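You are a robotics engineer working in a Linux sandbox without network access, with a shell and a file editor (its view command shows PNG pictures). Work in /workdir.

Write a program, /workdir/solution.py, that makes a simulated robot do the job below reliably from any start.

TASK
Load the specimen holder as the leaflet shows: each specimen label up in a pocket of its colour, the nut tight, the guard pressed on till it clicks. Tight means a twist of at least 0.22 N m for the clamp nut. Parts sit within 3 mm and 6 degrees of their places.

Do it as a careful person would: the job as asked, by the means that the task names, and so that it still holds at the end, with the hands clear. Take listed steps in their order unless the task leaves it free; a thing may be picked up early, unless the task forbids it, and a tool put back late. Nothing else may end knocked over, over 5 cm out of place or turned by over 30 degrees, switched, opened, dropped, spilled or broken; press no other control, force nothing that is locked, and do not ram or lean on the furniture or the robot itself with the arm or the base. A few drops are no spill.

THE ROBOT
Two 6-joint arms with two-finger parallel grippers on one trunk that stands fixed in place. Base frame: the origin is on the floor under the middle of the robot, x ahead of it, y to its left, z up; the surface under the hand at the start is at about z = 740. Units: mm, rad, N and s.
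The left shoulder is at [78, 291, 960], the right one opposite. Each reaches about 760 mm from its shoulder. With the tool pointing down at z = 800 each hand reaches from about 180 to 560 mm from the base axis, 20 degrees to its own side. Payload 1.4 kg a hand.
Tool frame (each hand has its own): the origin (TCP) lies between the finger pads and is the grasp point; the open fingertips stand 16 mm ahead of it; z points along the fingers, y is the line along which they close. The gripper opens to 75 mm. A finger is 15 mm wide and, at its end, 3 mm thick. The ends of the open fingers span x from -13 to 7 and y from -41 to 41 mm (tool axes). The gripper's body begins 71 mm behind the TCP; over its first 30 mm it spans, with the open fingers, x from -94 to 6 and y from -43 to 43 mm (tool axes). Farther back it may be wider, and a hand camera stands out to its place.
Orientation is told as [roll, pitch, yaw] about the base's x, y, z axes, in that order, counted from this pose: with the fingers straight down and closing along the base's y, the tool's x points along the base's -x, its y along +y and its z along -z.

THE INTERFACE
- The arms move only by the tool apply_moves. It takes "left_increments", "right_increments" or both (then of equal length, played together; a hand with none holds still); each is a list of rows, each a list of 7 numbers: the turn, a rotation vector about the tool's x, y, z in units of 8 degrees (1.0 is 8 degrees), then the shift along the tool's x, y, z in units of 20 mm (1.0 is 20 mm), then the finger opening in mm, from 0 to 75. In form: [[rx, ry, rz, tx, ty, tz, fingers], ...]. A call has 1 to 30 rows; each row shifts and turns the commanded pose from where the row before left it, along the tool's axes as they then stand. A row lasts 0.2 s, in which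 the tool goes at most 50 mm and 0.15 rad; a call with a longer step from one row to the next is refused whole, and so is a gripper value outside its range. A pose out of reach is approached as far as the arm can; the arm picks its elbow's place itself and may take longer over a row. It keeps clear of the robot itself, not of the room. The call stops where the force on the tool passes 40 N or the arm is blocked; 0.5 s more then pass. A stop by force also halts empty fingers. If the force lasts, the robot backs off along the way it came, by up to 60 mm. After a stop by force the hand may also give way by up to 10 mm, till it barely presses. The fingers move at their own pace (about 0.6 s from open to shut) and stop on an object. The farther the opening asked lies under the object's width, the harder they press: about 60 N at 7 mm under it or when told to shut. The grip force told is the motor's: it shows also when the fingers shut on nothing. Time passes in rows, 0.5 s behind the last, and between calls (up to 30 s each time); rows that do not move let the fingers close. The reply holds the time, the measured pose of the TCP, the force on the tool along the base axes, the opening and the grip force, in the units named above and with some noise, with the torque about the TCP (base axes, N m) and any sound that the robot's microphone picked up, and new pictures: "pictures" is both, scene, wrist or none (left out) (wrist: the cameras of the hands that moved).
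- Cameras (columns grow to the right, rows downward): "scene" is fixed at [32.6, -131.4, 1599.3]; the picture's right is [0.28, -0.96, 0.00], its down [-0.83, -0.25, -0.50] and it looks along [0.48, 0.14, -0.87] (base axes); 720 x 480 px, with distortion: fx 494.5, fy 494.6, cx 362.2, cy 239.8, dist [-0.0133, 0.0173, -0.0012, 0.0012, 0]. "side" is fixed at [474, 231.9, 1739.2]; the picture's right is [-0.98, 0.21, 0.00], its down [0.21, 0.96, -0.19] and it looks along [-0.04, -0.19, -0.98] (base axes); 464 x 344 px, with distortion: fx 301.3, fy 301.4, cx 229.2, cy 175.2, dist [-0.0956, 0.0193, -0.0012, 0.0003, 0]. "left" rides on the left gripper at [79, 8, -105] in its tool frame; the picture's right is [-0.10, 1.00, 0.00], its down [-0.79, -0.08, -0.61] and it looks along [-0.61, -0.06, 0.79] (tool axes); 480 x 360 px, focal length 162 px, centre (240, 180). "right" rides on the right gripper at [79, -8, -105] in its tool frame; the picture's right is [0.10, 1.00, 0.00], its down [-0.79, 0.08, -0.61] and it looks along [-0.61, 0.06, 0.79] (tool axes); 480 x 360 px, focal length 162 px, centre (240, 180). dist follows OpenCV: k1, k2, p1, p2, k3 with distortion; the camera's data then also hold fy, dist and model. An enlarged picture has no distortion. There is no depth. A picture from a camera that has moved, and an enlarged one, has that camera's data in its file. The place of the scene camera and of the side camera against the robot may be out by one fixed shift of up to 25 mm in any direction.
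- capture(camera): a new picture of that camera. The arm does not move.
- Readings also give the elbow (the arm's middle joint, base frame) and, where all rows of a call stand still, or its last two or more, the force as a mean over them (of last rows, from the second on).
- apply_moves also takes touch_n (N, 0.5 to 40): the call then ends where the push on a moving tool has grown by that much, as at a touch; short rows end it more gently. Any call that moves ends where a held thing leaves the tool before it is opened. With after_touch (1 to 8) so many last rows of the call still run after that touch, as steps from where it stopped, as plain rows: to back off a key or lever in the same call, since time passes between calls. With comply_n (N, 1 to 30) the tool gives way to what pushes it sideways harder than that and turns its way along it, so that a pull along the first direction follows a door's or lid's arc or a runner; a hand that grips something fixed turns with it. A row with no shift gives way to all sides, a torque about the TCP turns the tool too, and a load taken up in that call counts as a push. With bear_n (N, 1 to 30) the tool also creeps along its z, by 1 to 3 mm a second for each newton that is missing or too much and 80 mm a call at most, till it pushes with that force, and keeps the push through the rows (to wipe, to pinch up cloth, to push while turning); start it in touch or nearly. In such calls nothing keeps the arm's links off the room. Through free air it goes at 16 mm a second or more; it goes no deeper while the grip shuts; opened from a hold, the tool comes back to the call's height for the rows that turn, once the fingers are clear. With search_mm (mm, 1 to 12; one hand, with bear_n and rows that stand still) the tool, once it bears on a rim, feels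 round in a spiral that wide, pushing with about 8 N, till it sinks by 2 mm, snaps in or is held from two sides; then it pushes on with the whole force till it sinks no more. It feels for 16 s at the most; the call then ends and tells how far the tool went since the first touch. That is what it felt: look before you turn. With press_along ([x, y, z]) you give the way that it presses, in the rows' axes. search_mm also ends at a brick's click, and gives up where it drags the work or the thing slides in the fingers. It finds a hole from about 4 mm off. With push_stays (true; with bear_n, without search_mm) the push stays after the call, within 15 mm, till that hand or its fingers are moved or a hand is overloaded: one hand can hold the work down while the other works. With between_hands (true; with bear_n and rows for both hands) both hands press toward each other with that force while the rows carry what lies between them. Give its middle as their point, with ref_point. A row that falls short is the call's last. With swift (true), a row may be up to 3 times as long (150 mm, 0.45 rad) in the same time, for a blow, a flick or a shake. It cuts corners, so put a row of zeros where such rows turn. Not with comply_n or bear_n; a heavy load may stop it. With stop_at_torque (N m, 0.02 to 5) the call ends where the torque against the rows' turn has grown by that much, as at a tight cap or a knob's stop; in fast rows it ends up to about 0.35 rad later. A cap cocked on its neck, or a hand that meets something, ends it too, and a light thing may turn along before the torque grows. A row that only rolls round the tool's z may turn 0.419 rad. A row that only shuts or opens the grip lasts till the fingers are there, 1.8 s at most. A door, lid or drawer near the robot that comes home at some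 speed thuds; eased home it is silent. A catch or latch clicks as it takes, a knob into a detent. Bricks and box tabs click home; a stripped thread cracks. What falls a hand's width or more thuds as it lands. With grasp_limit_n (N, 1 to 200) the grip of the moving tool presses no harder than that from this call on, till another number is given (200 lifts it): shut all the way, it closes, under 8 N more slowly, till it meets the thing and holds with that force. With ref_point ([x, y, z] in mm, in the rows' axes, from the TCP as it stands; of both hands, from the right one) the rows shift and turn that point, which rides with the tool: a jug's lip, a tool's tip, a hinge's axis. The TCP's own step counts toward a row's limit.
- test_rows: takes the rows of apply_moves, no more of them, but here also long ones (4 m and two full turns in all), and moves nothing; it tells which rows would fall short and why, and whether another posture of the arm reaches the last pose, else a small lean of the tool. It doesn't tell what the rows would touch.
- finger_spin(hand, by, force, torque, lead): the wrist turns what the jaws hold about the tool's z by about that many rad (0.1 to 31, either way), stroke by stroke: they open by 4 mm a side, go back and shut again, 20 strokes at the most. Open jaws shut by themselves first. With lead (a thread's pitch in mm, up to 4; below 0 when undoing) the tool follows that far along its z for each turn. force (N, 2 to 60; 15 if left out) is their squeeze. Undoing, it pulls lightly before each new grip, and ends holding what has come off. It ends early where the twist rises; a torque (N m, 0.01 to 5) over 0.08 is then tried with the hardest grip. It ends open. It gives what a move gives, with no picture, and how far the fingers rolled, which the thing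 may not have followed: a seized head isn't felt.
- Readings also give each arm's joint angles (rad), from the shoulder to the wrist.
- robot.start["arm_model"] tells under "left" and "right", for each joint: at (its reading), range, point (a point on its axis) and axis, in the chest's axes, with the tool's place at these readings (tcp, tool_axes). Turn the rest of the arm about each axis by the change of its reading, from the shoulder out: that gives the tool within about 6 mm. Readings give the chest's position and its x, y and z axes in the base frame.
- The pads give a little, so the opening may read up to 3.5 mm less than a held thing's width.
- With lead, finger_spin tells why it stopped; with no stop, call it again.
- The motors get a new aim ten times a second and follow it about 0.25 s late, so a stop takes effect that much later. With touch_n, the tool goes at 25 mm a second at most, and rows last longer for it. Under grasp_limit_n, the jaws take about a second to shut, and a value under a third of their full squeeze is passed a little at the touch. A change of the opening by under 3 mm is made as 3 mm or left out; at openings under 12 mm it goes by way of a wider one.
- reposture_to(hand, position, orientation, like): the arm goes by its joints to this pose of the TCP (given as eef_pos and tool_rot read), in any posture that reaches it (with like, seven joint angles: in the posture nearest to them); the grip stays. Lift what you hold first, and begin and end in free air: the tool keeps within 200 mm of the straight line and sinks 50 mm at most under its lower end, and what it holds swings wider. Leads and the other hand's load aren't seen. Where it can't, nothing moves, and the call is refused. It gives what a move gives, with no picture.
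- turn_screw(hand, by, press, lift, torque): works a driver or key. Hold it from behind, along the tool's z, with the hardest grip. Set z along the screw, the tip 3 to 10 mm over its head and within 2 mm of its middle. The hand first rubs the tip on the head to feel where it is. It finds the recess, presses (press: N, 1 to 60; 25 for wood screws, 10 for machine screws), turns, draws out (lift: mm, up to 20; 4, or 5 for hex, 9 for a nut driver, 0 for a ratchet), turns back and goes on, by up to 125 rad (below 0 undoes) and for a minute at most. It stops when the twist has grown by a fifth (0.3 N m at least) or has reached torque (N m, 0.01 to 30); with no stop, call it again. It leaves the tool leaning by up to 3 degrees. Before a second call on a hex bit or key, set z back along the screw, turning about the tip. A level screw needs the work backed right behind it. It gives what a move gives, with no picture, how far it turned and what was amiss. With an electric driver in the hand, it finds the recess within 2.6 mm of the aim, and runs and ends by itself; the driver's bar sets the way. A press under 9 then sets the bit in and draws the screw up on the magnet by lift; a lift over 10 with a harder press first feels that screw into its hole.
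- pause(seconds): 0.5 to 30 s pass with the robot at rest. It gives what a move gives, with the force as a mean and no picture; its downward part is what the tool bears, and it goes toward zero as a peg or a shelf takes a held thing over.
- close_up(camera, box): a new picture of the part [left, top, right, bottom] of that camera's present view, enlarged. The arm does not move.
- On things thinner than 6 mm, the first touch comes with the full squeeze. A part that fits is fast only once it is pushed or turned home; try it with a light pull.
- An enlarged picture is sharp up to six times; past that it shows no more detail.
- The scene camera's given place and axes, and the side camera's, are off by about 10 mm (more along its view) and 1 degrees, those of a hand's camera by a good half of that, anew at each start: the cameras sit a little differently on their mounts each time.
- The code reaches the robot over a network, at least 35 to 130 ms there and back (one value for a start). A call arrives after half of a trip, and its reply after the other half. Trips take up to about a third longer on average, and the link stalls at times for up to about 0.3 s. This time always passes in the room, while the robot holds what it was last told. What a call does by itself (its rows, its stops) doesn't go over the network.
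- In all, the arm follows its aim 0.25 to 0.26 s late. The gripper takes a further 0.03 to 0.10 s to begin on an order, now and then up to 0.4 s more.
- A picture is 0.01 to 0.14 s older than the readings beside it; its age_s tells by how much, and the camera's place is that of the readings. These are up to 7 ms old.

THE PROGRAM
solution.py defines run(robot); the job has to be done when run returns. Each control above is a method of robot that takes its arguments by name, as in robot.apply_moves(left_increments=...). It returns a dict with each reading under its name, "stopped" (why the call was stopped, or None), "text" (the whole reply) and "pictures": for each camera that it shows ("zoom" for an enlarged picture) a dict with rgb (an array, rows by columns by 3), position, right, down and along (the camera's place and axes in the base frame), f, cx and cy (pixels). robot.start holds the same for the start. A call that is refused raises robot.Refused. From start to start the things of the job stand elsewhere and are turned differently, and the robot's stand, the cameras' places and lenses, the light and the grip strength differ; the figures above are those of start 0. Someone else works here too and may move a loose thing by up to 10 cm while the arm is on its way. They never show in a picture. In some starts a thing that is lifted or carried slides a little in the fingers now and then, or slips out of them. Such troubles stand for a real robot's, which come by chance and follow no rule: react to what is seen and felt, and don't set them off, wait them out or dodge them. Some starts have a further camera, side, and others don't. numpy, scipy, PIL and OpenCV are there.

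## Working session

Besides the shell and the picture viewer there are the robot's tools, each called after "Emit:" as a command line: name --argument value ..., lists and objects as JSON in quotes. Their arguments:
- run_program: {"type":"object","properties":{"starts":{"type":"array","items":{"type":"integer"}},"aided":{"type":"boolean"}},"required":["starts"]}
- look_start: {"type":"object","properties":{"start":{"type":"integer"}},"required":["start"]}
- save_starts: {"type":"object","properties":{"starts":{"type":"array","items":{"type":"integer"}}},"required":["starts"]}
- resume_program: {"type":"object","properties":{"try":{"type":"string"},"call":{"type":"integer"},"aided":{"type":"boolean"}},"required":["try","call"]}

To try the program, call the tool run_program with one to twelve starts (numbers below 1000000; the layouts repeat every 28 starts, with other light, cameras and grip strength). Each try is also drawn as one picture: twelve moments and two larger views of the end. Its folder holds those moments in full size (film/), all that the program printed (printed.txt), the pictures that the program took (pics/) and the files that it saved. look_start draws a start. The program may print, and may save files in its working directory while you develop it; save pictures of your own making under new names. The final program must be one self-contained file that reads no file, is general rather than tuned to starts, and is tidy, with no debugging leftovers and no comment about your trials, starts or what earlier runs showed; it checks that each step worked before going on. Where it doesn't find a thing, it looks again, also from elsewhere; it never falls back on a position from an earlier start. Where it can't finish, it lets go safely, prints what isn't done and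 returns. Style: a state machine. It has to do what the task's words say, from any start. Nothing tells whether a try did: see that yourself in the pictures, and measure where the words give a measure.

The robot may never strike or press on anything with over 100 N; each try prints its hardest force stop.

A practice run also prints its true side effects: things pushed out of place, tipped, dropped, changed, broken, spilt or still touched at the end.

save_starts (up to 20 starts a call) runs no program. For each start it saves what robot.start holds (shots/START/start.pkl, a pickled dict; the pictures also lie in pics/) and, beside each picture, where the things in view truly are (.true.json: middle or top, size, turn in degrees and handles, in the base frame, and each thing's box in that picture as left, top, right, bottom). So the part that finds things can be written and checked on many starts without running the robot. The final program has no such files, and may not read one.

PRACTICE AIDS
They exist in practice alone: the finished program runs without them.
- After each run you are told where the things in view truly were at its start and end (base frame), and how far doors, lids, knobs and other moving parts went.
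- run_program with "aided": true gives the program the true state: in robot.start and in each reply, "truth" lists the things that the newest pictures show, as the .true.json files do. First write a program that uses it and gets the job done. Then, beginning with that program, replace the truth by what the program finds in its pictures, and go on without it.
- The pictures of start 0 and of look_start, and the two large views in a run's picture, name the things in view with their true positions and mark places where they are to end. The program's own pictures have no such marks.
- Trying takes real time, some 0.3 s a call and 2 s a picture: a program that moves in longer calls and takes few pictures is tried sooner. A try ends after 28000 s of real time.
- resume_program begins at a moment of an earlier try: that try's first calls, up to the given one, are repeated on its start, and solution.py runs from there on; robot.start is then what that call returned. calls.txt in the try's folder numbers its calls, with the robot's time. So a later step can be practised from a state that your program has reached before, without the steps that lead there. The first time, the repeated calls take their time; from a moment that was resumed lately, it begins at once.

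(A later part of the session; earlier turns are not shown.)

```bash
cd /workdir && ls && wc -l src/*.py dev/*.py exp.py && cat src/a_geometry.py src/b_belief.py
```

```text
__pycache__
dev
exp.py
mk.sh
pics
runs
shots
solution.py
src
start0
tools
    95 src/a_geometry.py
    74 src/b_belief.py
   239 src/c_vision.py
   123 src/d_parts.py
   236 src/e_arm.py
   134 src/f_spot.py
   237 src/g_world.py
   186 src/h_plan.py
   150 src/i_hands.py
    64 dev/an8.py
    41 dev/an8b.py
    66 dev/devarm.py
    32 dev/fake.py
    11 dev/fric.py
    94 dev/hooks.py
    92 dev/kin.py
    25 dev/layouts.py
    48 dev/off.py
    22 dev/plan_eval.py
    17 dev/replay.py
    29 dev/spot_eval.py
     7 dev/watch.py
    50 exp.py
  2072 total
import time

import cv2
import numpy as np
from scipy.optimize import least_squares, linear_sum_assignment
from scipy.spatial.transform import Rotation

# ----------------------------------------------------------------------------
# Geometry helpers (mm, rad; poses are 4 x 4 matrices)
# ----------------------------------------------------------------------------

UP = np.array([0.0, 0.0, 1.0])
POINTING_DOWN = np.diag([-1.0, 1.0, -1.0])
rad = np.radians
norm = np.linalg.norm


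def rotm(vector):
    return cv2.Rodrigues(np.asarray(vector, float))[0]


def rotv(matrix):
    return Rotation.from_matrix(matrix).as_rotvec()


def pose(rotation=None, position=None):
    T = np.eye(4)
    if rotation is not None:
        T[:3, :3] = rotation
    if position is not None:
        T[:3, 3] = position
    return T


def inv(T):
    return pose(T[:3, :3].T, -T[:3, :3].T @ T[:3, 3])


def carry(T, points):
    return np.asarray(points, float) @ T[:3, :3].T + T[:3, 3]


def shifted(T, offset):
    return pose(T[:3, :3], T[:3, 3] + offset)


def turned(T, vector, about):
    R = rotm(vector)
    return pose(R, about - R @ about) @ T


def standing(x, y, z, yaw=0.0):
    return pose(rotm([0, 0, yaw]), [x, y, z])


def from_axes(axes, position):
    u, _, vt = np.linalg.svd(np.array(axes, float).T)
    return pose(u @ vt, position)


def unit(v):
    return np.asarray(v, float) / max(norm(v), 1e-12)


def wrap(angle, period=2 * np.pi):
    return (angle + period / 2) % period - period / 2


def heading(v):
    return np.arctan2(v[1], v[0])


def yaw_of(T):
    return heading(T[:3, 0])


def lean_of(T):
    return np.arccos(np.clip(T[2, 2], -1, 1))


def angle_about(axis, a, b):
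    return np.arctan2(axis @ np.cross(a, b), a @ b - (a @ axis) * (b @ axis))


def swing(a, b):
    """Rotation vector of the shortest turn from direction a to direction b."""
    c = np.cross(a, b)
    return unit(c) * np.arctan2(norm(c), a @ b)


def between(A, B, s):
    R = A[:3, :3] @ rotm(s * rotv(A[:3, :3].T @ B[:3, :3]))
    return pose(R, (1 - s) * A[:3, 3] + s * B[:3, 3])


# ----------------------------------------------------------------------------
# One Kalman filter holds all that is uncertain: the arms' and cameras' errors and the parts' poses
# ----------------------------------------------------------------------------

def twist(T):
    return np.append(rotv(T[:3, :3]), T[:3, 3])


class Unknown:
    """A pose, or six joint angles, with its place in the filter's covariance."""

    def __init__(self, value, first):
        self.value, self.index = np.array(value, float), np.arange(first, first + 6)

    def stepped(self, step):
        return self.value + step if self.value.ndim == 1 else self.value @ pose(rotm(step[:3]), step[3:])


class Belief:
    def __init__(self):
        self.P, self.unknowns = np.zeros((0, 0)), []

    def add(self, value, sigmas):
        unknown = Unknown(value, len(self.P))
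        self.unknowns.append(unknown)
        self.P = np.pad(self.P, (0, 6))
        self.loosen(unknown, sigmas)
        return unknown

    def loosen(self, unknown, sigmas, keep=1.0):
        """Adds doubt; keep is the share of what was known that still holds."""
        self.P[unknown.index] *= np.reshape(keep, (-1, 1))
        self.P[:, unknown.index] *= keep
        self.P[unknown.index, unknown.index] += np.square(sigmas)

    def redefine(self, unknown, predict, unknowns, sigmas):
        """Makes an unknown what predict gives, with the doubt that goes with that and some more."""
        unknown.value, A = self.linearise(predict, unknowns)
        self.P[unknown.index] = A @ self.P
        self.P[:, unknown.index] = self.P @ A.T
        self.loosen(unknown, sigmas)

    def linearise(self, predict, unknowns):
        """The pose that predict gives, and its Jacobian in that pose's own axes."""
        T = predict()
        back, A = inv(T), np.zeros((6, len(self.P)))
        for unknown in dict.fromkeys(unknowns):
            value = unknown.value
            for column, step in zip(unknown.index, 1e-5 * np.eye(6)):
                unknown.value = unknown.stepped(step)
                D = back @ predict()
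                A[:, column] = np.array([D[2, 1], D[0, 2], D[1, 0], *D[:3, 3]]) / 1e-5
                unknown.value = value
        return T, A

    def doubt(self, predict, unknowns):
        T, A = self.linearise(predict, unknowns)
        return T, A @ self.P @ A.T

    def update(self, predict, unknowns, seen, information, pull=0.0):
        """Takes in a measurement of the predicted pose, given in information form about seen."""
        before, step = [u.value for u in self.unknowns], np.zeros(len(self.P))
        for _ in range(3):
            T, A = self.linearise(lambda: inv(seen) @ predict(), unknowns)
            A = np.kron(np.eye(2), T[:3, :3]) @ A
            gain = self.P @ A.T @ np.linalg.inv(np.eye(6) + information @ A @ self.P @ A.T)
            step = gain @ (pull - information @ (twist(T) - A @ step))
            for unknown, value in zip(self.unknowns, before):
                unknown.value = value
                unknown.value = unknown.stepped(step[unknown.index])
        self.P -= gain @ information @ A @ self.P
        self.P = (self.P + self.P.T) / 2
```

```bash
cd /workdir && cat src/c_vision.py src/d_parts.py
```

```text
# ----------------------------------------------------------------------------
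# Pictures, and fitting an outline to them
# ----------------------------------------------------------------------------

LUM, RED, GREEN, GOLD = range(4)
CHANNELS = np.array([[0.33, 0.34, 0.33], [1, -0.6, -0.4], [-1.2, 1.2, 0], [0.5, 0.5, -1]], np.float32)


class View:
    """A picture with its lens, and T, the best estimate of the camera's pose."""

    def __init__(self, picture, white=None):
        self.rgb = np.asarray(picture["rgb"], np.float32)
        self.height, self.width = self.rgb.shape[:2]
        self.f = np.array([picture["f"], picture.get("fy", picture["f"])])
        self.centre = np.array([picture["cx"], picture["cy"]]) - 0.5
        self.dist = np.array(picture["dist"], float) if picture.get("dist") is not None else np.zeros(5)
        self.told = from_axes([picture["right"], picture["down"], picture["along"]], picture["position"])
        self.T = self.told.copy()
        self.white = self.table_colour() if white is None else white
        self.hidden = np.zeros((self.height, self.width), np.uint8)
        self.maps = (self.rgb / self.white) @ CHANNELS.T
        self.smooth = cv2.GaussianBlur(self.maps, (0, 0), 0.9)
        self.gx = cv2.Sobel(self.smooth, cv2.CV_32F, 1, 0) / 8
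        self.gy = cv2.Sobel(self.smooth, cv2.CV_32F, 0, 1) / 8

    def table_colour(self):
        pixels = self.rgb[::3, ::3].reshape(-1, 3)
        level = pixels.mean(1)
        bright = (level >= np.percentile(level, 70)) & (level <= np.percentile(level, 95))
        return np.maximum(np.median(pixels[bright], 0), 1.0)

    def image(self, points):
        """Pixels of points given in the camera's frame."""
        xy = points[..., :2] / np.maximum(points[..., 2:], 1.0)
        if self.dist.any():
            k1, k2, p1, p2, k3 = self.dist
            x, y = xy[..., 0], xy[..., 1]
            r2 = np.minimum(x * x + y * y, 1.5)
            k = 1 + r2 * (k1 + r2 * (k2 + r2 * k3))
            xy = np.stack([x * k + 2 * p1 * x * y + p2 * (r2 + 2 * x * x),
                           y * k + p1 * (r2 + 2 * y * y) + 2 * p2 * x * y], -1)
        return xy * self.f + self.centre

    def project(self, points):
        return self.image(carry(inv(self.T), points))

    def bearing(self, pixel):
        """Unit direction of a pixel in the camera's frame."""
        xy = (np.asarray(pixel, float) - self.centre) / self.f
        for _ in range(8 if self.dist.any() else 0):
            xy = xy + (pixel - self.image(np.append(xy, 1.0))) / self.f
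        return unit(np.append(xy, 1.0))

    def at_height(self, pixel, z):
        ray = self.T[:3, :3] @ self.bearing(pixel)
        return self.T[:3, 3] + ray * (z - self.T[2, 3]) / min(ray[2], -0.02)

    def shows(self, pixels, border=2):
        u, v = np.rint(pixels[..., 0]).astype(int), np.rint(pixels[..., 1]).astype(int)
        inside = (u >= border) & (u < self.width - border) & (v >= border) & (v < self.height - border)
        return inside & (self.hidden[v.clip(0, self.height - 1), u.clip(0, self.width - 1)] == 0)

    def cover(self, points, mask, grow=0.0):
        """Paints the convex outline of points (camera frame) into a mask."""
        pixels = self.image(points).clip(-4000, 4000).astype(np.float32)
        hull = np.rint(cv2.convexHull(pixels) * 8).astype(np.int32)
        cv2.fillConvexPoly(mask, hull, 1, shift=3)
        if grow >= 0.5:
            cv2.polylines(mask, [hull], True, 1, int(round(2 * grow)), shift=3)
        return mask


def sample(layers, pixels):
    pixels = np.asarray(pixels, np.float32)
    return cv2.remap(layers, pixels[..., 0], pixels[..., 1], cv2.INTER_LINEAR, borderMode=cv2.BORDER_REPLICATE)


def circle(radius, z, centre=(0.0, 0.0), count=24):
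    a = np.arange(count) * 2 * np.pi / count
    return np.stack([centre[0] + radius * np.cos(a), centre[1] + radius * np.sin(a), np.full(count, float(z))], 1)


class Outline:
    """The edges of a body as seen from the point eye, in the body's frame.

    Each sample is a row: point (3), tangent (3), outward direction (3), the channel that
    shows the edge, and the sign of that channel's step outward (0: either).
    """

    def __init__(self, eye):
        self.eye, self.rows, self.solids = eye, [], []

    def add(self, points, tangent, outward, channel, sign):
        columns = [np.broadcast_to(c, (len(points), 3)) for c in (points, tangent, outward)]
        self.rows.append(np.hstack(columns + [np.tile([channel, sign], (len(points), 1))]))

    def ring(self, radius, z, channel, sign, centre=(0.0, 0.0), count=40, side=None):
        """A level circle; side keeps its "near" or its "far" arc alone."""
        outward = circle(1.0, 0.0, count=count)
        points = circle(radius, z, centre, count)
        facing = (outward * (self.eye - points)).sum(1) / norm(self.eye - points, axis=1)
        keep = {None: np.ones(count, bool), "near": facing > 0.05, "far": facing < -0.05}[side]
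        self.add(points[keep], np.cross(UP, outward[keep]), outward[keep], channel, sign)

    def line(self, a, b, outward, channel, sign, count=8):
        a, b = np.asarray(a, float), np.asarray(b, float)
        self.add(a + np.outer((np.arange(count) + 0.5) / count, b - a), unit(b - a), outward, channel, sign)

    def flanks(self, radius, low, high, channel, sign, centre=(0.0, 0.0), count=6):
        """The two straight edges of an upright cylinder's silhouette."""
        to_eye = self.eye[:2] - centre
        if norm(to_eye) > 1.5 * radius:
            for way in (-1, 1):
                a = heading(to_eye) + way * np.arccos(radius / norm(to_eye))
                outward = np.array([np.cos(a), np.sin(a), 0.0])
                foot = np.append(centre, 0.0) + radius * outward
                self.line(foot + low * UP, foot + high * UP, outward, channel, sign, count)

    def solid(self, radius, low, high, centre=(0.0, 0.0)):
        """An upright cylinder that hides the edges behind it."""
        self.solids.append((np.asarray(centre, float), radius - 0.3, low + 0.3, high - 0.3))

    def visible(self):
        rows = np.vstack(self.rows)
        points, seen = rows[:, :3], np.ones(len(rows), bool)
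        ray = self.eye - points
        rise = np.where(np.abs(ray[:, 2]) < 1e-6, 1e-6, ray[:, 2])
        for centre, radius, low, high in self.solids:
            t = np.sort([(low - points[:, 2]) / rise, (high - points[:, 2]) / rise], 0).clip(0, 1)
            offset = points[:, :2] - centre
            nearest = np.clip(-(offset * ray[:, :2]).sum(1) / ((ray[:, :2] ** 2).sum(1) + 1e-9), t[0], t[1])
            seen &= (t[1] <= t[0]) | (norm(offset + nearest[:, None] * ray[:, :2], axis=1) > radius)
        return rows[seen]


class Fit:
    """Fits a body's outline to a picture. T is the body's pose in the camera's frame."""

    STEP = 0.006

    def __init__(self, view, shape, T):
        self.view, self.shape, self.T = view, shape, T.copy()
        self.support, self.share, self.count, self.info = 0.0, 0.0, 0, np.zeros((6, 6))

    def lay_out(self):
        outline = Outline(inv(self.T)[:3, 3])
        self.shape(outline)
        rows = outline.visible()
        here, along, out = (self.view.image(carry(self.T, rows[:, :3] + 0.05 * d))
                            for d in (0, rows[:, 3:6], rows[:, 6:9]))
        normal = (along - here)[:, ::-1] * [1, -1]
        normal /= norm(normal, axis=1)[:, None] + 1e-12
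        normal *= np.where((normal * (out - here)).sum(1) < 0, -1, 1)[:, None]
        return rows, here, normal

    def slope(self, rows, pixels, normal):
        """Steepness, with the expected sign, at pixels (samples x places x 2)."""
        pick = np.arange(len(rows)), slice(None), rows[:, 9].astype(int)
        g = sample(self.view.gx, pixels)[pick] * normal[:, :1] + sample(self.view.gy, pixels)[pick] * normal[:, 1:]
        return np.where(rows[:, 10:] == 0, 0.6 * np.abs(g), g * rows[:, 10:]) * self.view.shows(pixels)

    def slide(self, reach):
        """Moves the body across the line of sight, by up to reach pixels, to its best match."""
        rows, pixels, normal = self.lay_out()
        keep = slice(None, None, 1 + len(rows) // 160)
        steps = np.arange(-reach, reach + 0.1, max(1.0, min(2.0, reach / 20), reach / 60))
        shifts = np.stack(np.meshgrid(steps, steps), -1).reshape(-1, 2)
        g = self.slope(rows[keep], pixels[keep, None] + shifts, normal[keep])
        score = np.tanh(g.clip(0) / 0.025).mean(0).reshape(len(steps), -1)
        best = shifts[np.argmax(cv2.GaussianBlur(score, (0, 0), 0.8))]
        middle = carry(self.T, rows[:, :3].mean(0))
        aim = self.view.bearing(self.view.image(middle) + best)
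        self.T = pose(rotm(swing(unit(middle), aim))) @ self.T
        return self

    def match(self):
        """How well the outline lies on edges where it stands, from 0 to 1."""
        rows, pixels, normal = self.lay_out()
        return np.tanh(self.slope(rows, pixels[:, None], normal).clip(0) / 0.025).mean()

    def spin(self, yaws):
        """Turns the body about its z to the best match among these yaws."""
        poses = [self.T @ standing(0, 0, 0, yaw) for yaw in yaws]
        self.T = max(poses, key=lambda T: Fit(self.view, self.shape, T).match())
        return self

    def colour(self, points):
        """The median of each channel at those of the body's points that are in view."""
        pixels = self.view.image(carry(self.T, points))
        pixels = pixels[self.view.shows(pixels)]
        return np.median(sample(self.view.maps, pixels[None])[0], 0) if len(pixels) else np.full(4, np.nan)

    def candidates(self, rows, pixels, normal, reach):
        """The three steepest edges along each sample's normal: offsets and strengths."""
        offsets = np.arange(-reach - 1, reach + 1.1, 0.5)
        tangent = normal[:, ::-1] * [1, -1]
        g = np.mean([self.slope(rows, (pixels + s * tangent)[:, None] + offsets[:, None] * normal[:, None], normal)
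                     for s in (-1.5, 0, 1.5)], 0)
        a, b, c = g[:, :-2], g[:, 1:-1], g[:, 2:]
        peaks = np.where((b > a) & (b >= c) & (b > self.STEP), b, 0.0)
        places = offsets[1:-1] + 0.25 * (a - c) / np.minimum(a - 2 * b + c, -1e-9)
        top = np.argsort(-peaks, 1)[:, :3]
        return np.take_along_axis(places, top, 1), np.take_along_axis(peaks, top, 1)

    def refine(self, doubt, reaches=(10, 5, 3), prior=None):
        """Robust least squares. doubt is the covariance of the turn and shift from the prior, in the body's axes."""
        prior = self.T.copy() if prior is None else prior
        stiffness = np.linalg.inv(doubt)
        for reach in reaches:
            rows, pixels, normal = self.lay_out()
            shown = self.view.shows(pixels)
            rows, pixels, normal = rows[shown], pixels[shown], normal[shown]
            self.count, self.share = len(rows), shown.sum() / max(len(shown), 1)
            if self.count < 10:
                self.support = 0.0
                return self
            places, strength = self.candidates(rows, pixels, normal, reach)
            trust = np.tanh(strength / 0.02) * np.sqrt(strength / (strength[:, :1] + 1e-9))

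            def offset(T):
                return ((self.view.image(carry(T, rows[:, :3])) - pixels) * normal).sum(1)

            J = np.stack([offset(self.T @ pose(rotm(d[:3]), d[3:])) / 1e-4 for d in 1e-4 * np.eye(6)], 1)
            for scale in np.geomspace(0.6 * reach, max(0.6, 0.15 * reach), 5):
                now = offset(self.T)
                miss = places - now[:, None]
                weights = trust / (1 + (miss / scale) ** 2) ** 2
                best = np.arange(len(rows)), weights.argmax(1)
                miss, weight = miss[best], weights[best] / (scale ** 2 + 0.5)
                self.info, pull = J.T @ (J * weight[:, None]), J.T @ (weight * miss)
                step = np.linalg.solve(self.info + stiffness, pull - stiffness @ twist(inv(prior) @ self.T))
                self.T, self.pull = self.T @ pose(rotm(step[:3]), step[3:]), pull - self.info @ step
            self.rows, self.found = rows, (np.abs(miss) < 1.3) & (strength[best] > 0)
            self.miss, self.edges = miss, pixels + places[best][:, None] * normal
            self.support = float(self.found.mean())
        return self


# ----------------------------------------------------------------------------
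# The parts. Each has its origin in the middle of its underside, z up; the plate's
# pins and the disc's holes lie on their x axes.
# ----------------------------------------------------------------------------

PLATE_HALF, PLATE_TOP, PIN_TOP, PIN_OFFSET = 85.0, 16.0, 26.0, 65.0
DISC_RADIUS, DISC_TOP, POST_TOP, STUD_TOP = 75.0, 12.0, 42.0, 68.0
POCKETS = [(colour, 50 * np.array([np.cos(rad(a)), np.sin(rad(a))]))
           for colour, a in (("black", 90), ("black", 270), ("green", 150), ("green", 330), ("red", 30), ("red", 210))]
TINT = {"black": (LUM, 1), "green": (GREEN, -1), "red": (RED, -1)}


def steep(outline, height):
    return outline.eye[2] - height > norm(outline.eye[:2])


def specimen_shape(colour):
    channel, sign = TINT[colour]

    def shape(o):
        o.ring(7.0, 24.0, LUM, -1, count=28)
        o.ring(*((15.0, 23.0) if steep(o, 24) else (14.0, 24.0)), channel, sign, side="far")
        o.ring(15.0, 1.0, channel, sign, side="near")
        o.flanks(15.0, 1.0, 23.0, channel, sign)
    return shape


def guard_shape(o):
    o.ring(*((12.0, 18.0) if steep(o, 21) else (9.0, 21.0)), LUM, 1, side="far")
    o.ring(12.0, 0.0, LUM, 1, side="near")
    o.flanks(12.0, 0.0, 18.0, LUM, 1)


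def nut_shape(o):
    a = np.arange(64) * 2 * np.pi / 64 + np.pi / 64
    radial = np.stack([np.cos(a), np.sin(a), 0 * a], 1)
    across = np.cross(UP, radial)
    radius, rise = 20.2 + 0.8 * np.cos(16 * a), -12.8 * np.sin(16 * a)
    tangent = across * radius[:, None] + radial * rise[:, None]
    points = radial * radius[:, None]
    facing = (radial * (o.eye - points)).sum(1) / norm(o.eye - points, axis=1)
    for keep, z in ((facing < -0.1, 13.2), (facing > 0.1, 0.8)):
        o.add(points[keep] + z * UP, tangent[keep] / 21, radial[keep], GOLD, -1)
    o.flanks(20.7, 1.0, 13.0, GOLD, -1, count=3)
    o.ring(4.3, 14.0, GOLD, 1, count=20)


def pressure_plate_shape(o):
    o.ring(60.0, 6.0, LUM, 0, count=60, side="far")
    o.ring(60.0, 0.0, LUM, 1, count=60, side="near")
    o.ring(20.0, 19.0, LUM, 0, count=30)
    o.ring(13.5, 19.0, LUM, 0, count=30)
    o.solid(20.0, 6.0, 19.0)


def post_shape(o):
    o.flanks(13.0, DISC_TOP + 4, POST_TOP - 2, LUM, 0)
    o.flanks(3.6, POST_TOP + 4, STUD_TOP - 2, LUM, 0)


def disc_shape(o):
    for colour, centre in POCKETS:
        channel, sign = TINT[colour]
        o.ring(20.35, DISC_TOP, channel, sign, centre, 24)
        o.ring(17.0, DISC_TOP, channel, -sign, centre, 16)
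    o.ring(DISC_RADIUS, DISC_TOP, LUM, 0, count=48, side="far")
    for way in (-1, 1):
        o.ring(5.3, DISC_TOP, LUM, 1, (way * PIN_OFFSET, 0), 8)
    o.solid(13.0, DISC_TOP, POST_TOP)
    o.solid(4.0, POST_TOP, STUD_TOP)


def plate_outline(o):
    for k in range(4):
        R = rotm([0, 0, k * np.pi / 2])
        z = 0.5 if (o.eye - PLATE_HALF * R[:, 0]) @ R[:, 0] > 0 else PLATE_TOP - 0.5
        o.line(R @ [PLATE_HALF, -80, z], R @ [PLATE_HALF, 80, z], R[:, 0], LUM, 1, 20)


def pins_shape(o):
    for way in (-1, 1):
        o.ring(3.0, PIN_TOP, LUM, -1, (way * PIN_OFFSET, 0), 14)


def plate_shape(o):
    plate_outline(o)
    pins_shape(o)


def fingers_shape(opening):
    """The fingers' silhouette in the hand's camera, in the tool's frame."""
    g = opening / 2
    edges = [((7, g + 0.6, 16), (7, g + 2.2, 16), UP, 4), ((5, g, 16), (-2, g, 16), (0, -1, 0), 6),
             ((-8.1, g, 13), (-32.1, g, -20), (0, -1, 0), 20), ((7, g + 3, 14), (6.5, g + 7, -6), (0, 1, 0), 12),
             ((6, g + 10.7, -16), (5.5, g + 19.6, -36), (0, 1, 0), 12)]

    def shape(o):
        for mirror in (np.array([1, 1, 1]), np.array([1, -1, 1])):
            for a, b, outward, count in edges:
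                o.line(mirror * a, mirror * b, mirror * outward, LUM, 1, count)
    return shape


class Kind:
    """solids: upright cylinders (radius, low, high); grips: (width, height of the fingertips) of each way to hold it;
    period: the turn after which it looks the same, 0 if it is round."""

    def __init__(self, shape, solids, grips=(), period=0.0, weight=0.0, number=1):
        self.shape, self.solids, self.grips = shape, solids, grips
        self.period, self.weight, self.number = period, weight, number
        self.radius, self.height = solids[0][0], solids[-1][2]


KINDS = {
    "plate": Kind(plate_outline, [(PLATE_HALF, 0, PLATE_TOP)], period=np.pi / 2),
    "disc": Kind(disc_shape, [(DISC_RADIUS, 0, DISC_TOP), (13, DISC_TOP, POST_TOP), (4, POST_TOP, STUD_TOP)],
                 [(26, 22), (8, 53)], period=np.pi, weight=4.0),
    "pressure plate": Kind(pressure_plate_shape, [(60, 0, 6), (20, 6, 19)], [(40, 8)], weight=2.0),
    "nut": Kind(nut_shape, [(21, 0, 14)], [(41, 2.5)], weight=1.0),
    "guard": Kind(guard_shape, [(12, 0, 21)], [(24, 6)]),
    **{colour: Kind(specimen_shape(colour), [(15, 0, 24)], [(30, 12.5)], number=2) for colour in TINT}}
```

```bash
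cd /workdir && cat src/e_arm.py src/f_spot.py
```

```text
# ----------------------------------------------------------------------------
# The arms
# ----------------------------------------------------------------------------

JOINTS = [0, 1, 3, 4, 5, 6]
STIFFNESS = np.array([80.0, 80.0, 80.0, 10.0, 10.0, 10.0]) * 1000      # N mm / rad
FRICTION_LAG = np.array([6.0, 26.0, 16.0, 20.0, 16.0, 13.0]) / 1000    # rad that a joint trails its aim
STICK_SLIP = np.array([2.0, 3.5, 3.5, 4.0, 3.0, 3.0]) / 1000
BACKLASH = rad([0.17, 0.07, 0.01, 0.03, 0.14, 0.07])
JOINT_PLAY = rad([0.1, 0.15, 0.15, 0.25, 0.2, 0.2])


class Trouble(Exception):
    """A step did not work out."""


class Chain:
    """Kinematics of one arm: a vertical axis, three parallel ones, and a wrist of two."""

    def __init__(self, start, hand):
        model = start["arm_model"][hand]
        chest = from_axes(start["chest axes"], start["chest position"])
        self.q0, self.limits = np.array(model["at"])[JOINTS], np.array(model["range"])[JOINTS]
        self.points = carry(chest, np.array(model["point"])[JOINTS])
        self.axes = np.array([unit(chest[:3, :3] @ a) for a in np.array(model["axis"])[JOINTS]])
        self.T0 = chest @ from_axes(model["tool_axes"], model["tcp"])
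        along = np.linalg.lstsq(self.axes[4:].T, self.points[5] - self.points[4], rcond=None)[0]
        wrist = self.points[4] + along[0] * self.axes[4]
        self.wrist = carry(inv(self.T0), wrist)
        outward = np.cross(self.axes[1], UP)
        self.heading = heading(outward)
        flat = [complex((p - self.points[0]) @ outward, p[2]) for p in (*self.points[1:4], wrist)]
        self.links = np.diff([0] + flat)
        way = np.sign(np.cross(self.T0[:3, 2], self.axes[1]) @ self.axes[4])
        self.wrist_axis = way * complex(self.axes[4] @ outward, self.axes[4][2])

    def frames(self, q):
        """The tool's pose, and each joint's axis and a point on it."""
        R, p, axes, points = np.eye(3), np.zeros(3), [], []
        for axis, point, angle in zip(self.axes, self.points, q - self.q0):
            axes.append(R @ axis)
            points.append(R @ point + p)
            R = R @ rotm(axis * angle)
            p = points[-1] - R @ point
        return pose(R, p) @ self.T0, np.array(axes), np.array(points)

    def tool(self, q):
        return self.frames(q)[0]

    def jacobian(self, q, point):
        """How a point of the tool turns (rows 0 to 2) and shifts (3 to 5) with the joints."""
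        T, axes, points = self.frames(q)
        return np.vstack([axes.T, np.cross(axes, carry(T, point) - points).T])

    def solve(self, T):
        """Joint angles for a tool pose, elbow up; None if it is too far."""
        wrist = carry(T, self.wrist)
        bearing = heading(wrist - self.points[0])
        outward = np.array([np.cos(bearing), np.sin(bearing), 0.0])
        axis = np.cross(T[:3, 2], [-outward[1], outward[0], 0.0])
        pitch = np.angle(complex(axis @ outward, axis[2]) / self.wrist_axis)
        shoulder, upper, fore, last = self.links
        span = complex((wrist - self.points[0]) @ outward, wrist[2]) - last * np.exp(1j * pitch) - shoulder
        cosine = (abs(span) ** 2 + abs(upper) ** 2 - abs(fore) ** 2) / (2 * abs(span) * abs(upper))
        if abs(cosine) >= 1:
            return None
        elbow = abs(upper) * np.exp(1j * (np.angle(span) + np.arccos(cosine)))
        raised, bent = np.angle(elbow / upper), np.angle((span - elbow) / fore)
        dq = np.array([wrap(bearing - self.heading) * self.axes[0][2], -raised, raised - bent, bent - pitch, 0, 0])
        rest = (rotm(self.axes[0] * dq[0]) @ rotm(self.axes[1] * -pitch)).T @ T[:3, :3] @ self.T0[:3, :3].T
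        dq[4] = angle_about(self.axes[4], self.axes[5], rest @ self.axes[5])
        dq[5] = angle_about(self.axes[5], self.axes[4], rotm(self.axes[4] * dq[4]).T @ rest @ self.axes[4])
        q = self.q0 + dq
        q[5] = wrap(q[5])
        return q

    def margin(self, q):
        """How far the joints are from their limits and the elbow from being stretched."""
        return min((q - self.limits[:, 0]).min(), (self.limits[:, 1] - q).min(), 0.5 * (q[2] - 0.36))


class Arm:
    """One arm. Poses are true ones, as far as the filter knows them; q is what the motors read."""

    def __init__(self, robot, hand, belief):
        self.robot, self.hand, self.belief = robot, hand, belief
        self.chain = Chain(robot.start, hand)
        self.base = belief.add(pose(position=self.chain.points[0]), [0.004, 0.015, 0.004, 12, 5, 3])
        self.offsets = belief.add(np.zeros(6), rad([0.6, 0.8, 0.8, 3.0, 2.5, 1.5]))
        self.play = belief.add(np.zeros(6), JOINT_PLAY)
        self.unknowns = [self.base, self.offsets, self.play]
        self.q, self.slack = self.chain.q0.copy(), np.zeros(6)
        self.lag = np.stack([np.zeros(6), FRICTION_LAG], 1)
        self.lag_doubt = np.array([np.diag([0.004, 0.2 * lag]) ** 2 for lag in FRICTION_LAG])
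        self.load = 0.0
        self.read(robot.start)
        self.aim, self.side, self.jaws = self.q.copy(), np.zeros(6), 75.0

    def read(self, reply):
        self.reply, self.opening = reply, reply[self.hand + "_opening"]
        self.told = pose(Rotation.from_euler("xyz", reply[self.hand + "_tool_rot"]).as_matrix() @ POINTING_DOWN,
                         reply[self.hand + "_eef_pos"])
        q = np.array(reply[self.hand + "_joint angles"], float)[JOINTS]
        T = self.chain.tool(q)
        miss = np.append(rotv(self.told[:3, :3] @ T[:3, :3].T), self.told[:3, 3] - T[:3, 3])
        weights = np.repeat([2000.0, 10.0], 3)
        J = self.chain.jacobian(q, np.zeros(3)) * weights[:, None]
        q = q + np.linalg.solve(J.T @ J + 2e6 * np.eye(6), J.T @ (weights * miss))
        keep = np.exp(-np.abs(q - self.q) / 0.15)
        self.play.value = self.play.value * keep
        self.belief.loosen(self.play, JOINT_PLAY * np.sqrt(1 - keep ** 2), keep)
        self.slack = np.clip(self.slack + self.q - q, -BACKLASH, BACKLASH)
        self.q = q

    def error(self):
        return self.offsets.value + self.play.value + self.slack

    def footing(self):
        return self.base.value @ pose(position=-self.chain.points[0])

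    def tool(self, q=None):
        return self.footing() @ self.chain.tool((self.q if q is None else q) + self.error())

    def solve(self, T, margin=0.0):
        """The readings at which the tool is truly at T; None if that is out of reach."""
        q = self.chain.solve(inv(self.footing()) @ T)
        if q is not None and self.chain.margin(q - self.error()) >= margin:
            return q - self.error()
        return None

    def force(self):
        return np.array(self.reply.get(self.hand + "_mean force", self.reply[self.hand + "_ft_force"]), float)

    def resync(self):
        """Makes the robot's commanded pose equal to the measured one."""
        turn = Rotation.from_matrix(self.told[:3, :3] @ POINTING_DOWN).as_euler("xyz")
        self.aim = self.q.copy()
        self.read(self.robot.reposture_to(hand=self.hand, position=self.told[:3, 3].tolist(), orientation=turn.tolist(),
                                          like=list(self.reply[self.hand + "_joint angles"])))

    def send(self, aims, **options):
        """Commands the joints through aims, a row each; returns why the robot stopped, or None."""
        rows, last = [], self.chain.tool(self.aim)
        for aim in aims:
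            D = inv(last) @ self.chain.tool(aim)
            parts = 1 + int(max(norm(D[:3, 3]) / 45, norm(rotv(D[:3, :3])) / 0.135))
            for k in range(1, parts + 1):
                T = self.chain.tool(self.aim + (aim - self.aim) * k / parts)
                D, last = inv(last) @ T, T
                rows.append([*(rotv(D[:3, :3]) / rad(8)).tolist(), *(D[:3, 3] / 20).tolist(), float(self.jaws)])
            self.aim = aim
        for first in range(0, len(rows), 30):
            self.read(self.robot.apply_moves(**{self.hand + "_increments": rows[first:first + 30]}, **options))
            if self.reply["stopped"]:
                self.aim = self.q.copy()
                return self.reply["stopped"]
        return None

    def give(self, q, force):
        """The extra aim that makes the tool exert a force."""
        return self.chain.jacobian(q, np.zeros(3))[3:].T @ force / STIFFNESS

    def aims_for(self, path):
        """Aims that lead each joint by its friction and the load, so that it follows the path."""
        aims, last, asked = [], self.q, np.zeros(6, bool)
        for q in path:
            moving = np.abs(q - last) > 0.0008
            self.side, last, asked = np.where(moving, np.sign(q - last), self.side), np.where(moving, q, last), asked | moving
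            aim = q + self.lag[:, 0] + self.side * self.lag[:, 1] + self.give(q, self.load * UP)
            aim = np.clip(np.where(asked, aim, self.aim), self.chain.limits[:, 0] + 0.01, self.chain.limits[:, 1] - 0.01)
            aims.append(aim)
        return aims, asked

    def follow(self, path, still=2):
        """Moves through free air along a path of joint angles, and learns the friction from it."""
        start = self.q
        aims, asked = self.aims_for(path)
        stopped = self.send(aims + aims[-1:] * still)
        if stopped:
            raise Trouble(f"the {self.hand} arm was stopped: {stopped}")
        lead = self.aim - self.q - self.give(self.q, self.load * UP)
        for j in np.flatnonzero(asked):
            h, P = np.array([1.0, self.side[j]]), self.lag_doubt[j]
            P[0, 0] += 0.0015 ** 2 + (0.01 * norm(self.q - start)) ** 2
            gain = P @ h / (h @ P @ h + STICK_SLIP[j] ** 2)
            self.lag[j] += gain * np.clip(lead[j] - h @ self.lag[j], -0.02, 0.02)
            P -= np.outer(gain, h @ P)

    def joint_path(self, q, start=None, pace=30.0):
        start = self.q if start is None else start
        places = [self.chain.tool(start + (q - start) * s)[:3, 3] for s in np.linspace(0, 1, 5)]
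        count = 1 + int(max(norm(np.diff(places, axis=0), axis=1).sum(), 300 * np.abs(q - start).max()) / pace)
        return [start + (q - start) * (k + 1) / count for k in range(count)]

    def correction(self, goal, point, weights):
        """The step of the fewest joints that brings a tool point to its goal, given that each joint moves in jerks."""
        T = self.tool()
        miss = weights * np.append(rotv(goal[:3, :3] @ T[:3, :3].T), carry(goal, point) - carry(T, point))
        J = weights[:, None] * self.chain.jacobian(self.q + self.error(), point)
        jerk = (J ** 2).sum(0) * STICK_SLIP ** 2
        best, cost = np.zeros(6), miss @ miss
        for choice in range(1, 64):
            use = (choice >> np.arange(6)) & 1 > 0
            step = np.zeros(6)
            step[use] = np.linalg.solve(J[:, use].T @ J[:, use] + 400 * np.eye(use.sum()), J[:, use].T @ miss)
            left = miss - J @ step
            if left @ left + jerk[use].sum() < cost and self.chain.margin(self.q + step) > 0:
                best, cost = step, left @ left + jerk[use].sum()
        return best

    def settle(self, goal, point, across=0.8, upward=2.0, turn=0.025, rounds=4):
        """Corrects the pose until a tool point is within the given distances of its goal."""
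        weights = 1 / np.array([turn, turn, turn, across, across, upward])
        for _ in range(rounds):
            step = self.correction(goal, point, weights)
            T = self.tool()
            miss = weights * np.append(rotv(goal[:3, :3] @ T[:3, :3].T), carry(goal, point) - carry(T, point))
            if max(norm(miss[:3]), norm(miss[3:5]), abs(miss[5])) < 1 or not step.any():
                break
            self.follow(self.joint_path(self.q + step, pace=15.0))

    def relax(self):
        """Takes all push off the tool where it stands."""
        self.side = np.zeros(6)
        self.send([self.q + self.lag[:, 0] + self.give(self.q, self.load * UP)] * 2)

    def grip(self, opening, **options):
        self.jaws = float(np.clip(opening, 0, 75))
        self.send([self.aim], **options)


def tool_pose(position, bearing, tilt, roll=0.0):
    """The tool pointing down, then tilted toward the bearing and rolled about its own axis."""
    return pose(rotm([0, 0, bearing]) @ rotm([0, -tilt, 0]) @ POINTING_DOWN @ rotm([0, 0, roll]), position)


# ----------------------------------------------------------------------------
# Finding parts anywhere in a picture
# ----------------------------------------------------------------------------

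TABLE = 740.0
GRID = 2.5
GROUND = np.stack(np.meshgrid(np.arange(100, 950, GRID), np.arange(-650, 780, GRID), indexing="ij"), -1)


def stands_out(fit, name):
    """Whether a dark part is evenly dark within its outline and has bright table all round it."""
    kind, view = KINDS[name], fit.view
    body, around = np.zeros((2, view.height, view.width), np.uint8)
    hull = carry(fit.T, np.vstack([circle(kind.radius - 1, z) for z in (1, kind.height - 2)]))
    size = view.f[0] * kind.radius / fit.T[2, 3]
    view.cover(hull, around, 3.5 + 0.4 * size)
    around &= 1 - view.cover(hull, body.copy(), 2 + 0.15 * size)
    inside, outside = (view.maps[..., LUM][(m > 0) & (view.hidden == 0)] for m in (view.cover(hull, body), around))
    return min(len(inside), len(outside)) > 10 and np.percentile(outside, 20) > 1.35 * np.median(inside)


def looks_right(name, fit):
    """Whether a fitted outline has enough edges under it and the colours of such a part."""
    if fit.support < {"disc": 0.5, "nut": 0.5, "black": 0.8, "guard": 0.8}.get(name, 0.62):
        return False
    if name in TINT:
        label, top = fit.colour(circle(5.5, 24)), fit.colour(circle(11.5, 24))
        tinted = {"red": top[RED] > 0.12, "green": top[GREEN] > 0.06 and top[RED] < 0,
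                  "black": abs(top[RED]) < 0.05 and top[GREEN] < 0.06}[name]
        return tinted and label[LUM] > 1.15 * top[LUM] + 0.1 and label[LUM] > 0.5
    if name == "guard":
        middle, rim = fit.colour(circle(4, 21)), fit.colour(circle(10, 19))
        return rim[LUM] < 0.7 and middle[LUM] < min(0.7, 1.7 * rim[LUM] + 0.1) and np.abs(middle[1:]).max() < 0.06
    if name == "nut":
        top = fit.colour(circle(13, 14))
        return top[GOLD] > max(0.15, top[RED])
    if name == "plate":
        top = fit.colour(np.array([[x, y, PLATE_TOP] for x in (-74, -64, 64, 74) for y in (-74, -64, 64, 74)]))
        return top[LUM] < 0.75 and top[GOLD] < -0.03 and top[GOLD] < -0.8 * top[GREEN]
    if name == "disc":
        rings = {c: fit.colour(np.vstack([circle(18.7, DISC_TOP, p) for k, p in POCKETS if k == c])) for c in TINT}
        return not rings["red"][RED] < rings["green"][RED] + 0.06
    top = fit.colour(circle(40, 6))
    return top[LUM] > 0.3 and np.abs(top[1:]).max() < 0.1


def blobs(view):
    """Names and places of coloured or dark patches that have about the size of a small part."""
    level, red, green, gold = np.moveaxis(view.smooth, 2, 0)
    around = cv2.morphologyEx(level.copy(), cv2.MORPH_CLOSE, np.ones((int(0.15 * view.f[0]) | 1,) * 2, np.uint8))
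    masks = [(["red"], (red > 0.1) & (red > gold)), (["nut"], (gold > 0.13) & (gold > red)),
             (["green"], green > 0.06), (["green"], green > 0.15),
             (["black", "guard"], level < 0.75 * around), (["black", "guard"], level < 0.5 * around)]
    for names, mask in masks:
        mask = cv2.morphologyEx((mask & (view.hidden == 0)).astype(np.uint8), cv2.MORPH_OPEN, np.ones((2, 2), np.uint8))
        for contour in cv2.findContours(mask, cv2.RETR_LIST, cv2.CHAIN_APPROX_SIMPLE)[0]:
            moments = cv2.moments(cv2.convexHull(contour))
            if moments["m00"] < 12 or cv2.contourArea(contour, True) > 0:
                continue
            pixel = np.array([moments["m10"], moments["m01"]]) / moments["m00"]
            for name in names:
                kind = KINDS[name]
                place = view.at_height(pixel, TABLE + kind.height / 2)[:2]
                hull = np.vstack([circle(kind.radius, TABLE + z, place) for z in (0, kind.height)])
                area = cv2.contourArea(cv2.convexHull(view.project(hull).astype(np.float32)))
                if 0.4 * area < moments["m00"] < 2.0 * area:
                    yield name, place, 0.0


def peaks(score, floor, number):
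    score = score.copy()
    for _ in range(number):
        i, j = np.unravel_index(score.argmax(), score.shape)
        if score[i, j] < floor:
            return
        yield i, j
        score[max(i - 12, 0):i + 13, max(j - 12, 0):j + 13] = 0


def outlines(view):
    """Names, places and yaws at which the table, seen from above, shows the rim of a large part."""
    points = carry(inv(view.T), np.dstack([GROUND, np.full(GROUND.shape[:2], TABLE + 10)]))
    pixels = view.image(points)
    shown = cv2.erode((view.shows(pixels) & (points[..., 2] > 30)).astype(np.uint8), np.ones((3, 3), np.uint8))
    level = cv2.GaussianBlur(sample(view.smooth[..., LUM].copy(), pixels), (0, 0), 0.8)
    slope = (cv2.Sobel(level, cv2.CV_32F, 0, 1) + 1j * cv2.Sobel(level, cv2.CV_32F, 1, 0)) / 8 * shown
    way = slope / (np.abs(slope) + 1e-6)

    def correlate(field, places, ways):
        kernel = np.zeros((105, 105), np.complex64)
        np.add.at(kernel, tuple(np.rint([places.real / GRID + 52, places.imag / GRID + 52]).astype(int)), ways / len(ways))
        return sum(cv2.filter2D(part(field).astype(np.float32), -1, cv2.GaussianBlur(part(kernel), (0, 0), 0.8),
                                borderType=cv2.BORDER_CONSTANT) for part in (np.real, np.imag))

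    ring = np.exp(2j * np.pi * np.arange(180) / 180)
    for name in ("disc", "pressure plate"):
        score = correlate(way ** 2 * np.tanh(np.abs(slope) / 0.008), KINDS[name].radius * ring, ring ** 2)
        for i, j in peaks(score, 0.2, 4):
            yield name, GROUND[i, j], 0.0
    normals = np.repeat(1j ** np.arange(4), 60)
    square = normals * (PLATE_HALF + 1j * np.tile(np.linspace(-80, 80, 60), 4))
    yaws = rad(np.arange(0, 90, 6))
    field = way * np.tanh(np.abs(slope) / 0.03)
    scores = np.array([correlate(field, square * np.exp(1j * yaw), normals * np.exp(1j * yaw)) for yaw in yaws])
    for i, j in peaks(scores.max(0), 0.25, 3):
        yield "plate", GROUND[i, j], yaws[scores[:, i, j].argmax()]


def spot(view, tilt, names):
    """The parts that stand on the table in a picture whose tilt is known that well: (name, fit), best first."""
    found = []
    for name, place, yaw in [*blobs(view), *(outlines(view) if {"plate", "disc", "pressure plate"} & set(names) else [])]:
        T = inv(view.T) @ standing(*place, TABLE, yaw)
        distance, kind = norm(T[:3, 3]), KINDS[name]
        size = view.f[0] * kind.radius / distance
        if name not in names or view.T[2, 3] - TABLE < 0.3 * distance or size < 3.5:
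            continue
        fit = Fit(view, plate_outline if name == "plate" else kind.shape, T)
        rise = 2 + tilt * norm(view.T[:2, 3] - place)
        doubt = np.diag([tilt, tilt, 0.1, 12, 12, rise]) ** 2
        if name == "disc":
            fit.spin(rad(np.arange(0, 180, 7.5))).slide(0.1 * size)
        elif name != "plate":
            fit.slide(0.1 * size + 3)
        fit.refine(doubt, (0.06 * size + 3, 3, 2))
        if fit.share > 0.55 and looks_right(name, fit) and (name not in ("black", "guard") or stands_out(fit, name)):
            found.append((name, fit))
    kept = []
    for name, fit in sorted(found, key=lambda f: (-KINDS[f[0]].radius, -f[1].support)):
        if all(norm((inv(other.T) @ fit.T)[:2, 3]) > max(KINDS[big].radius, 20) for big, other in kept):
            kept.append((name, fit))
    return kept
```

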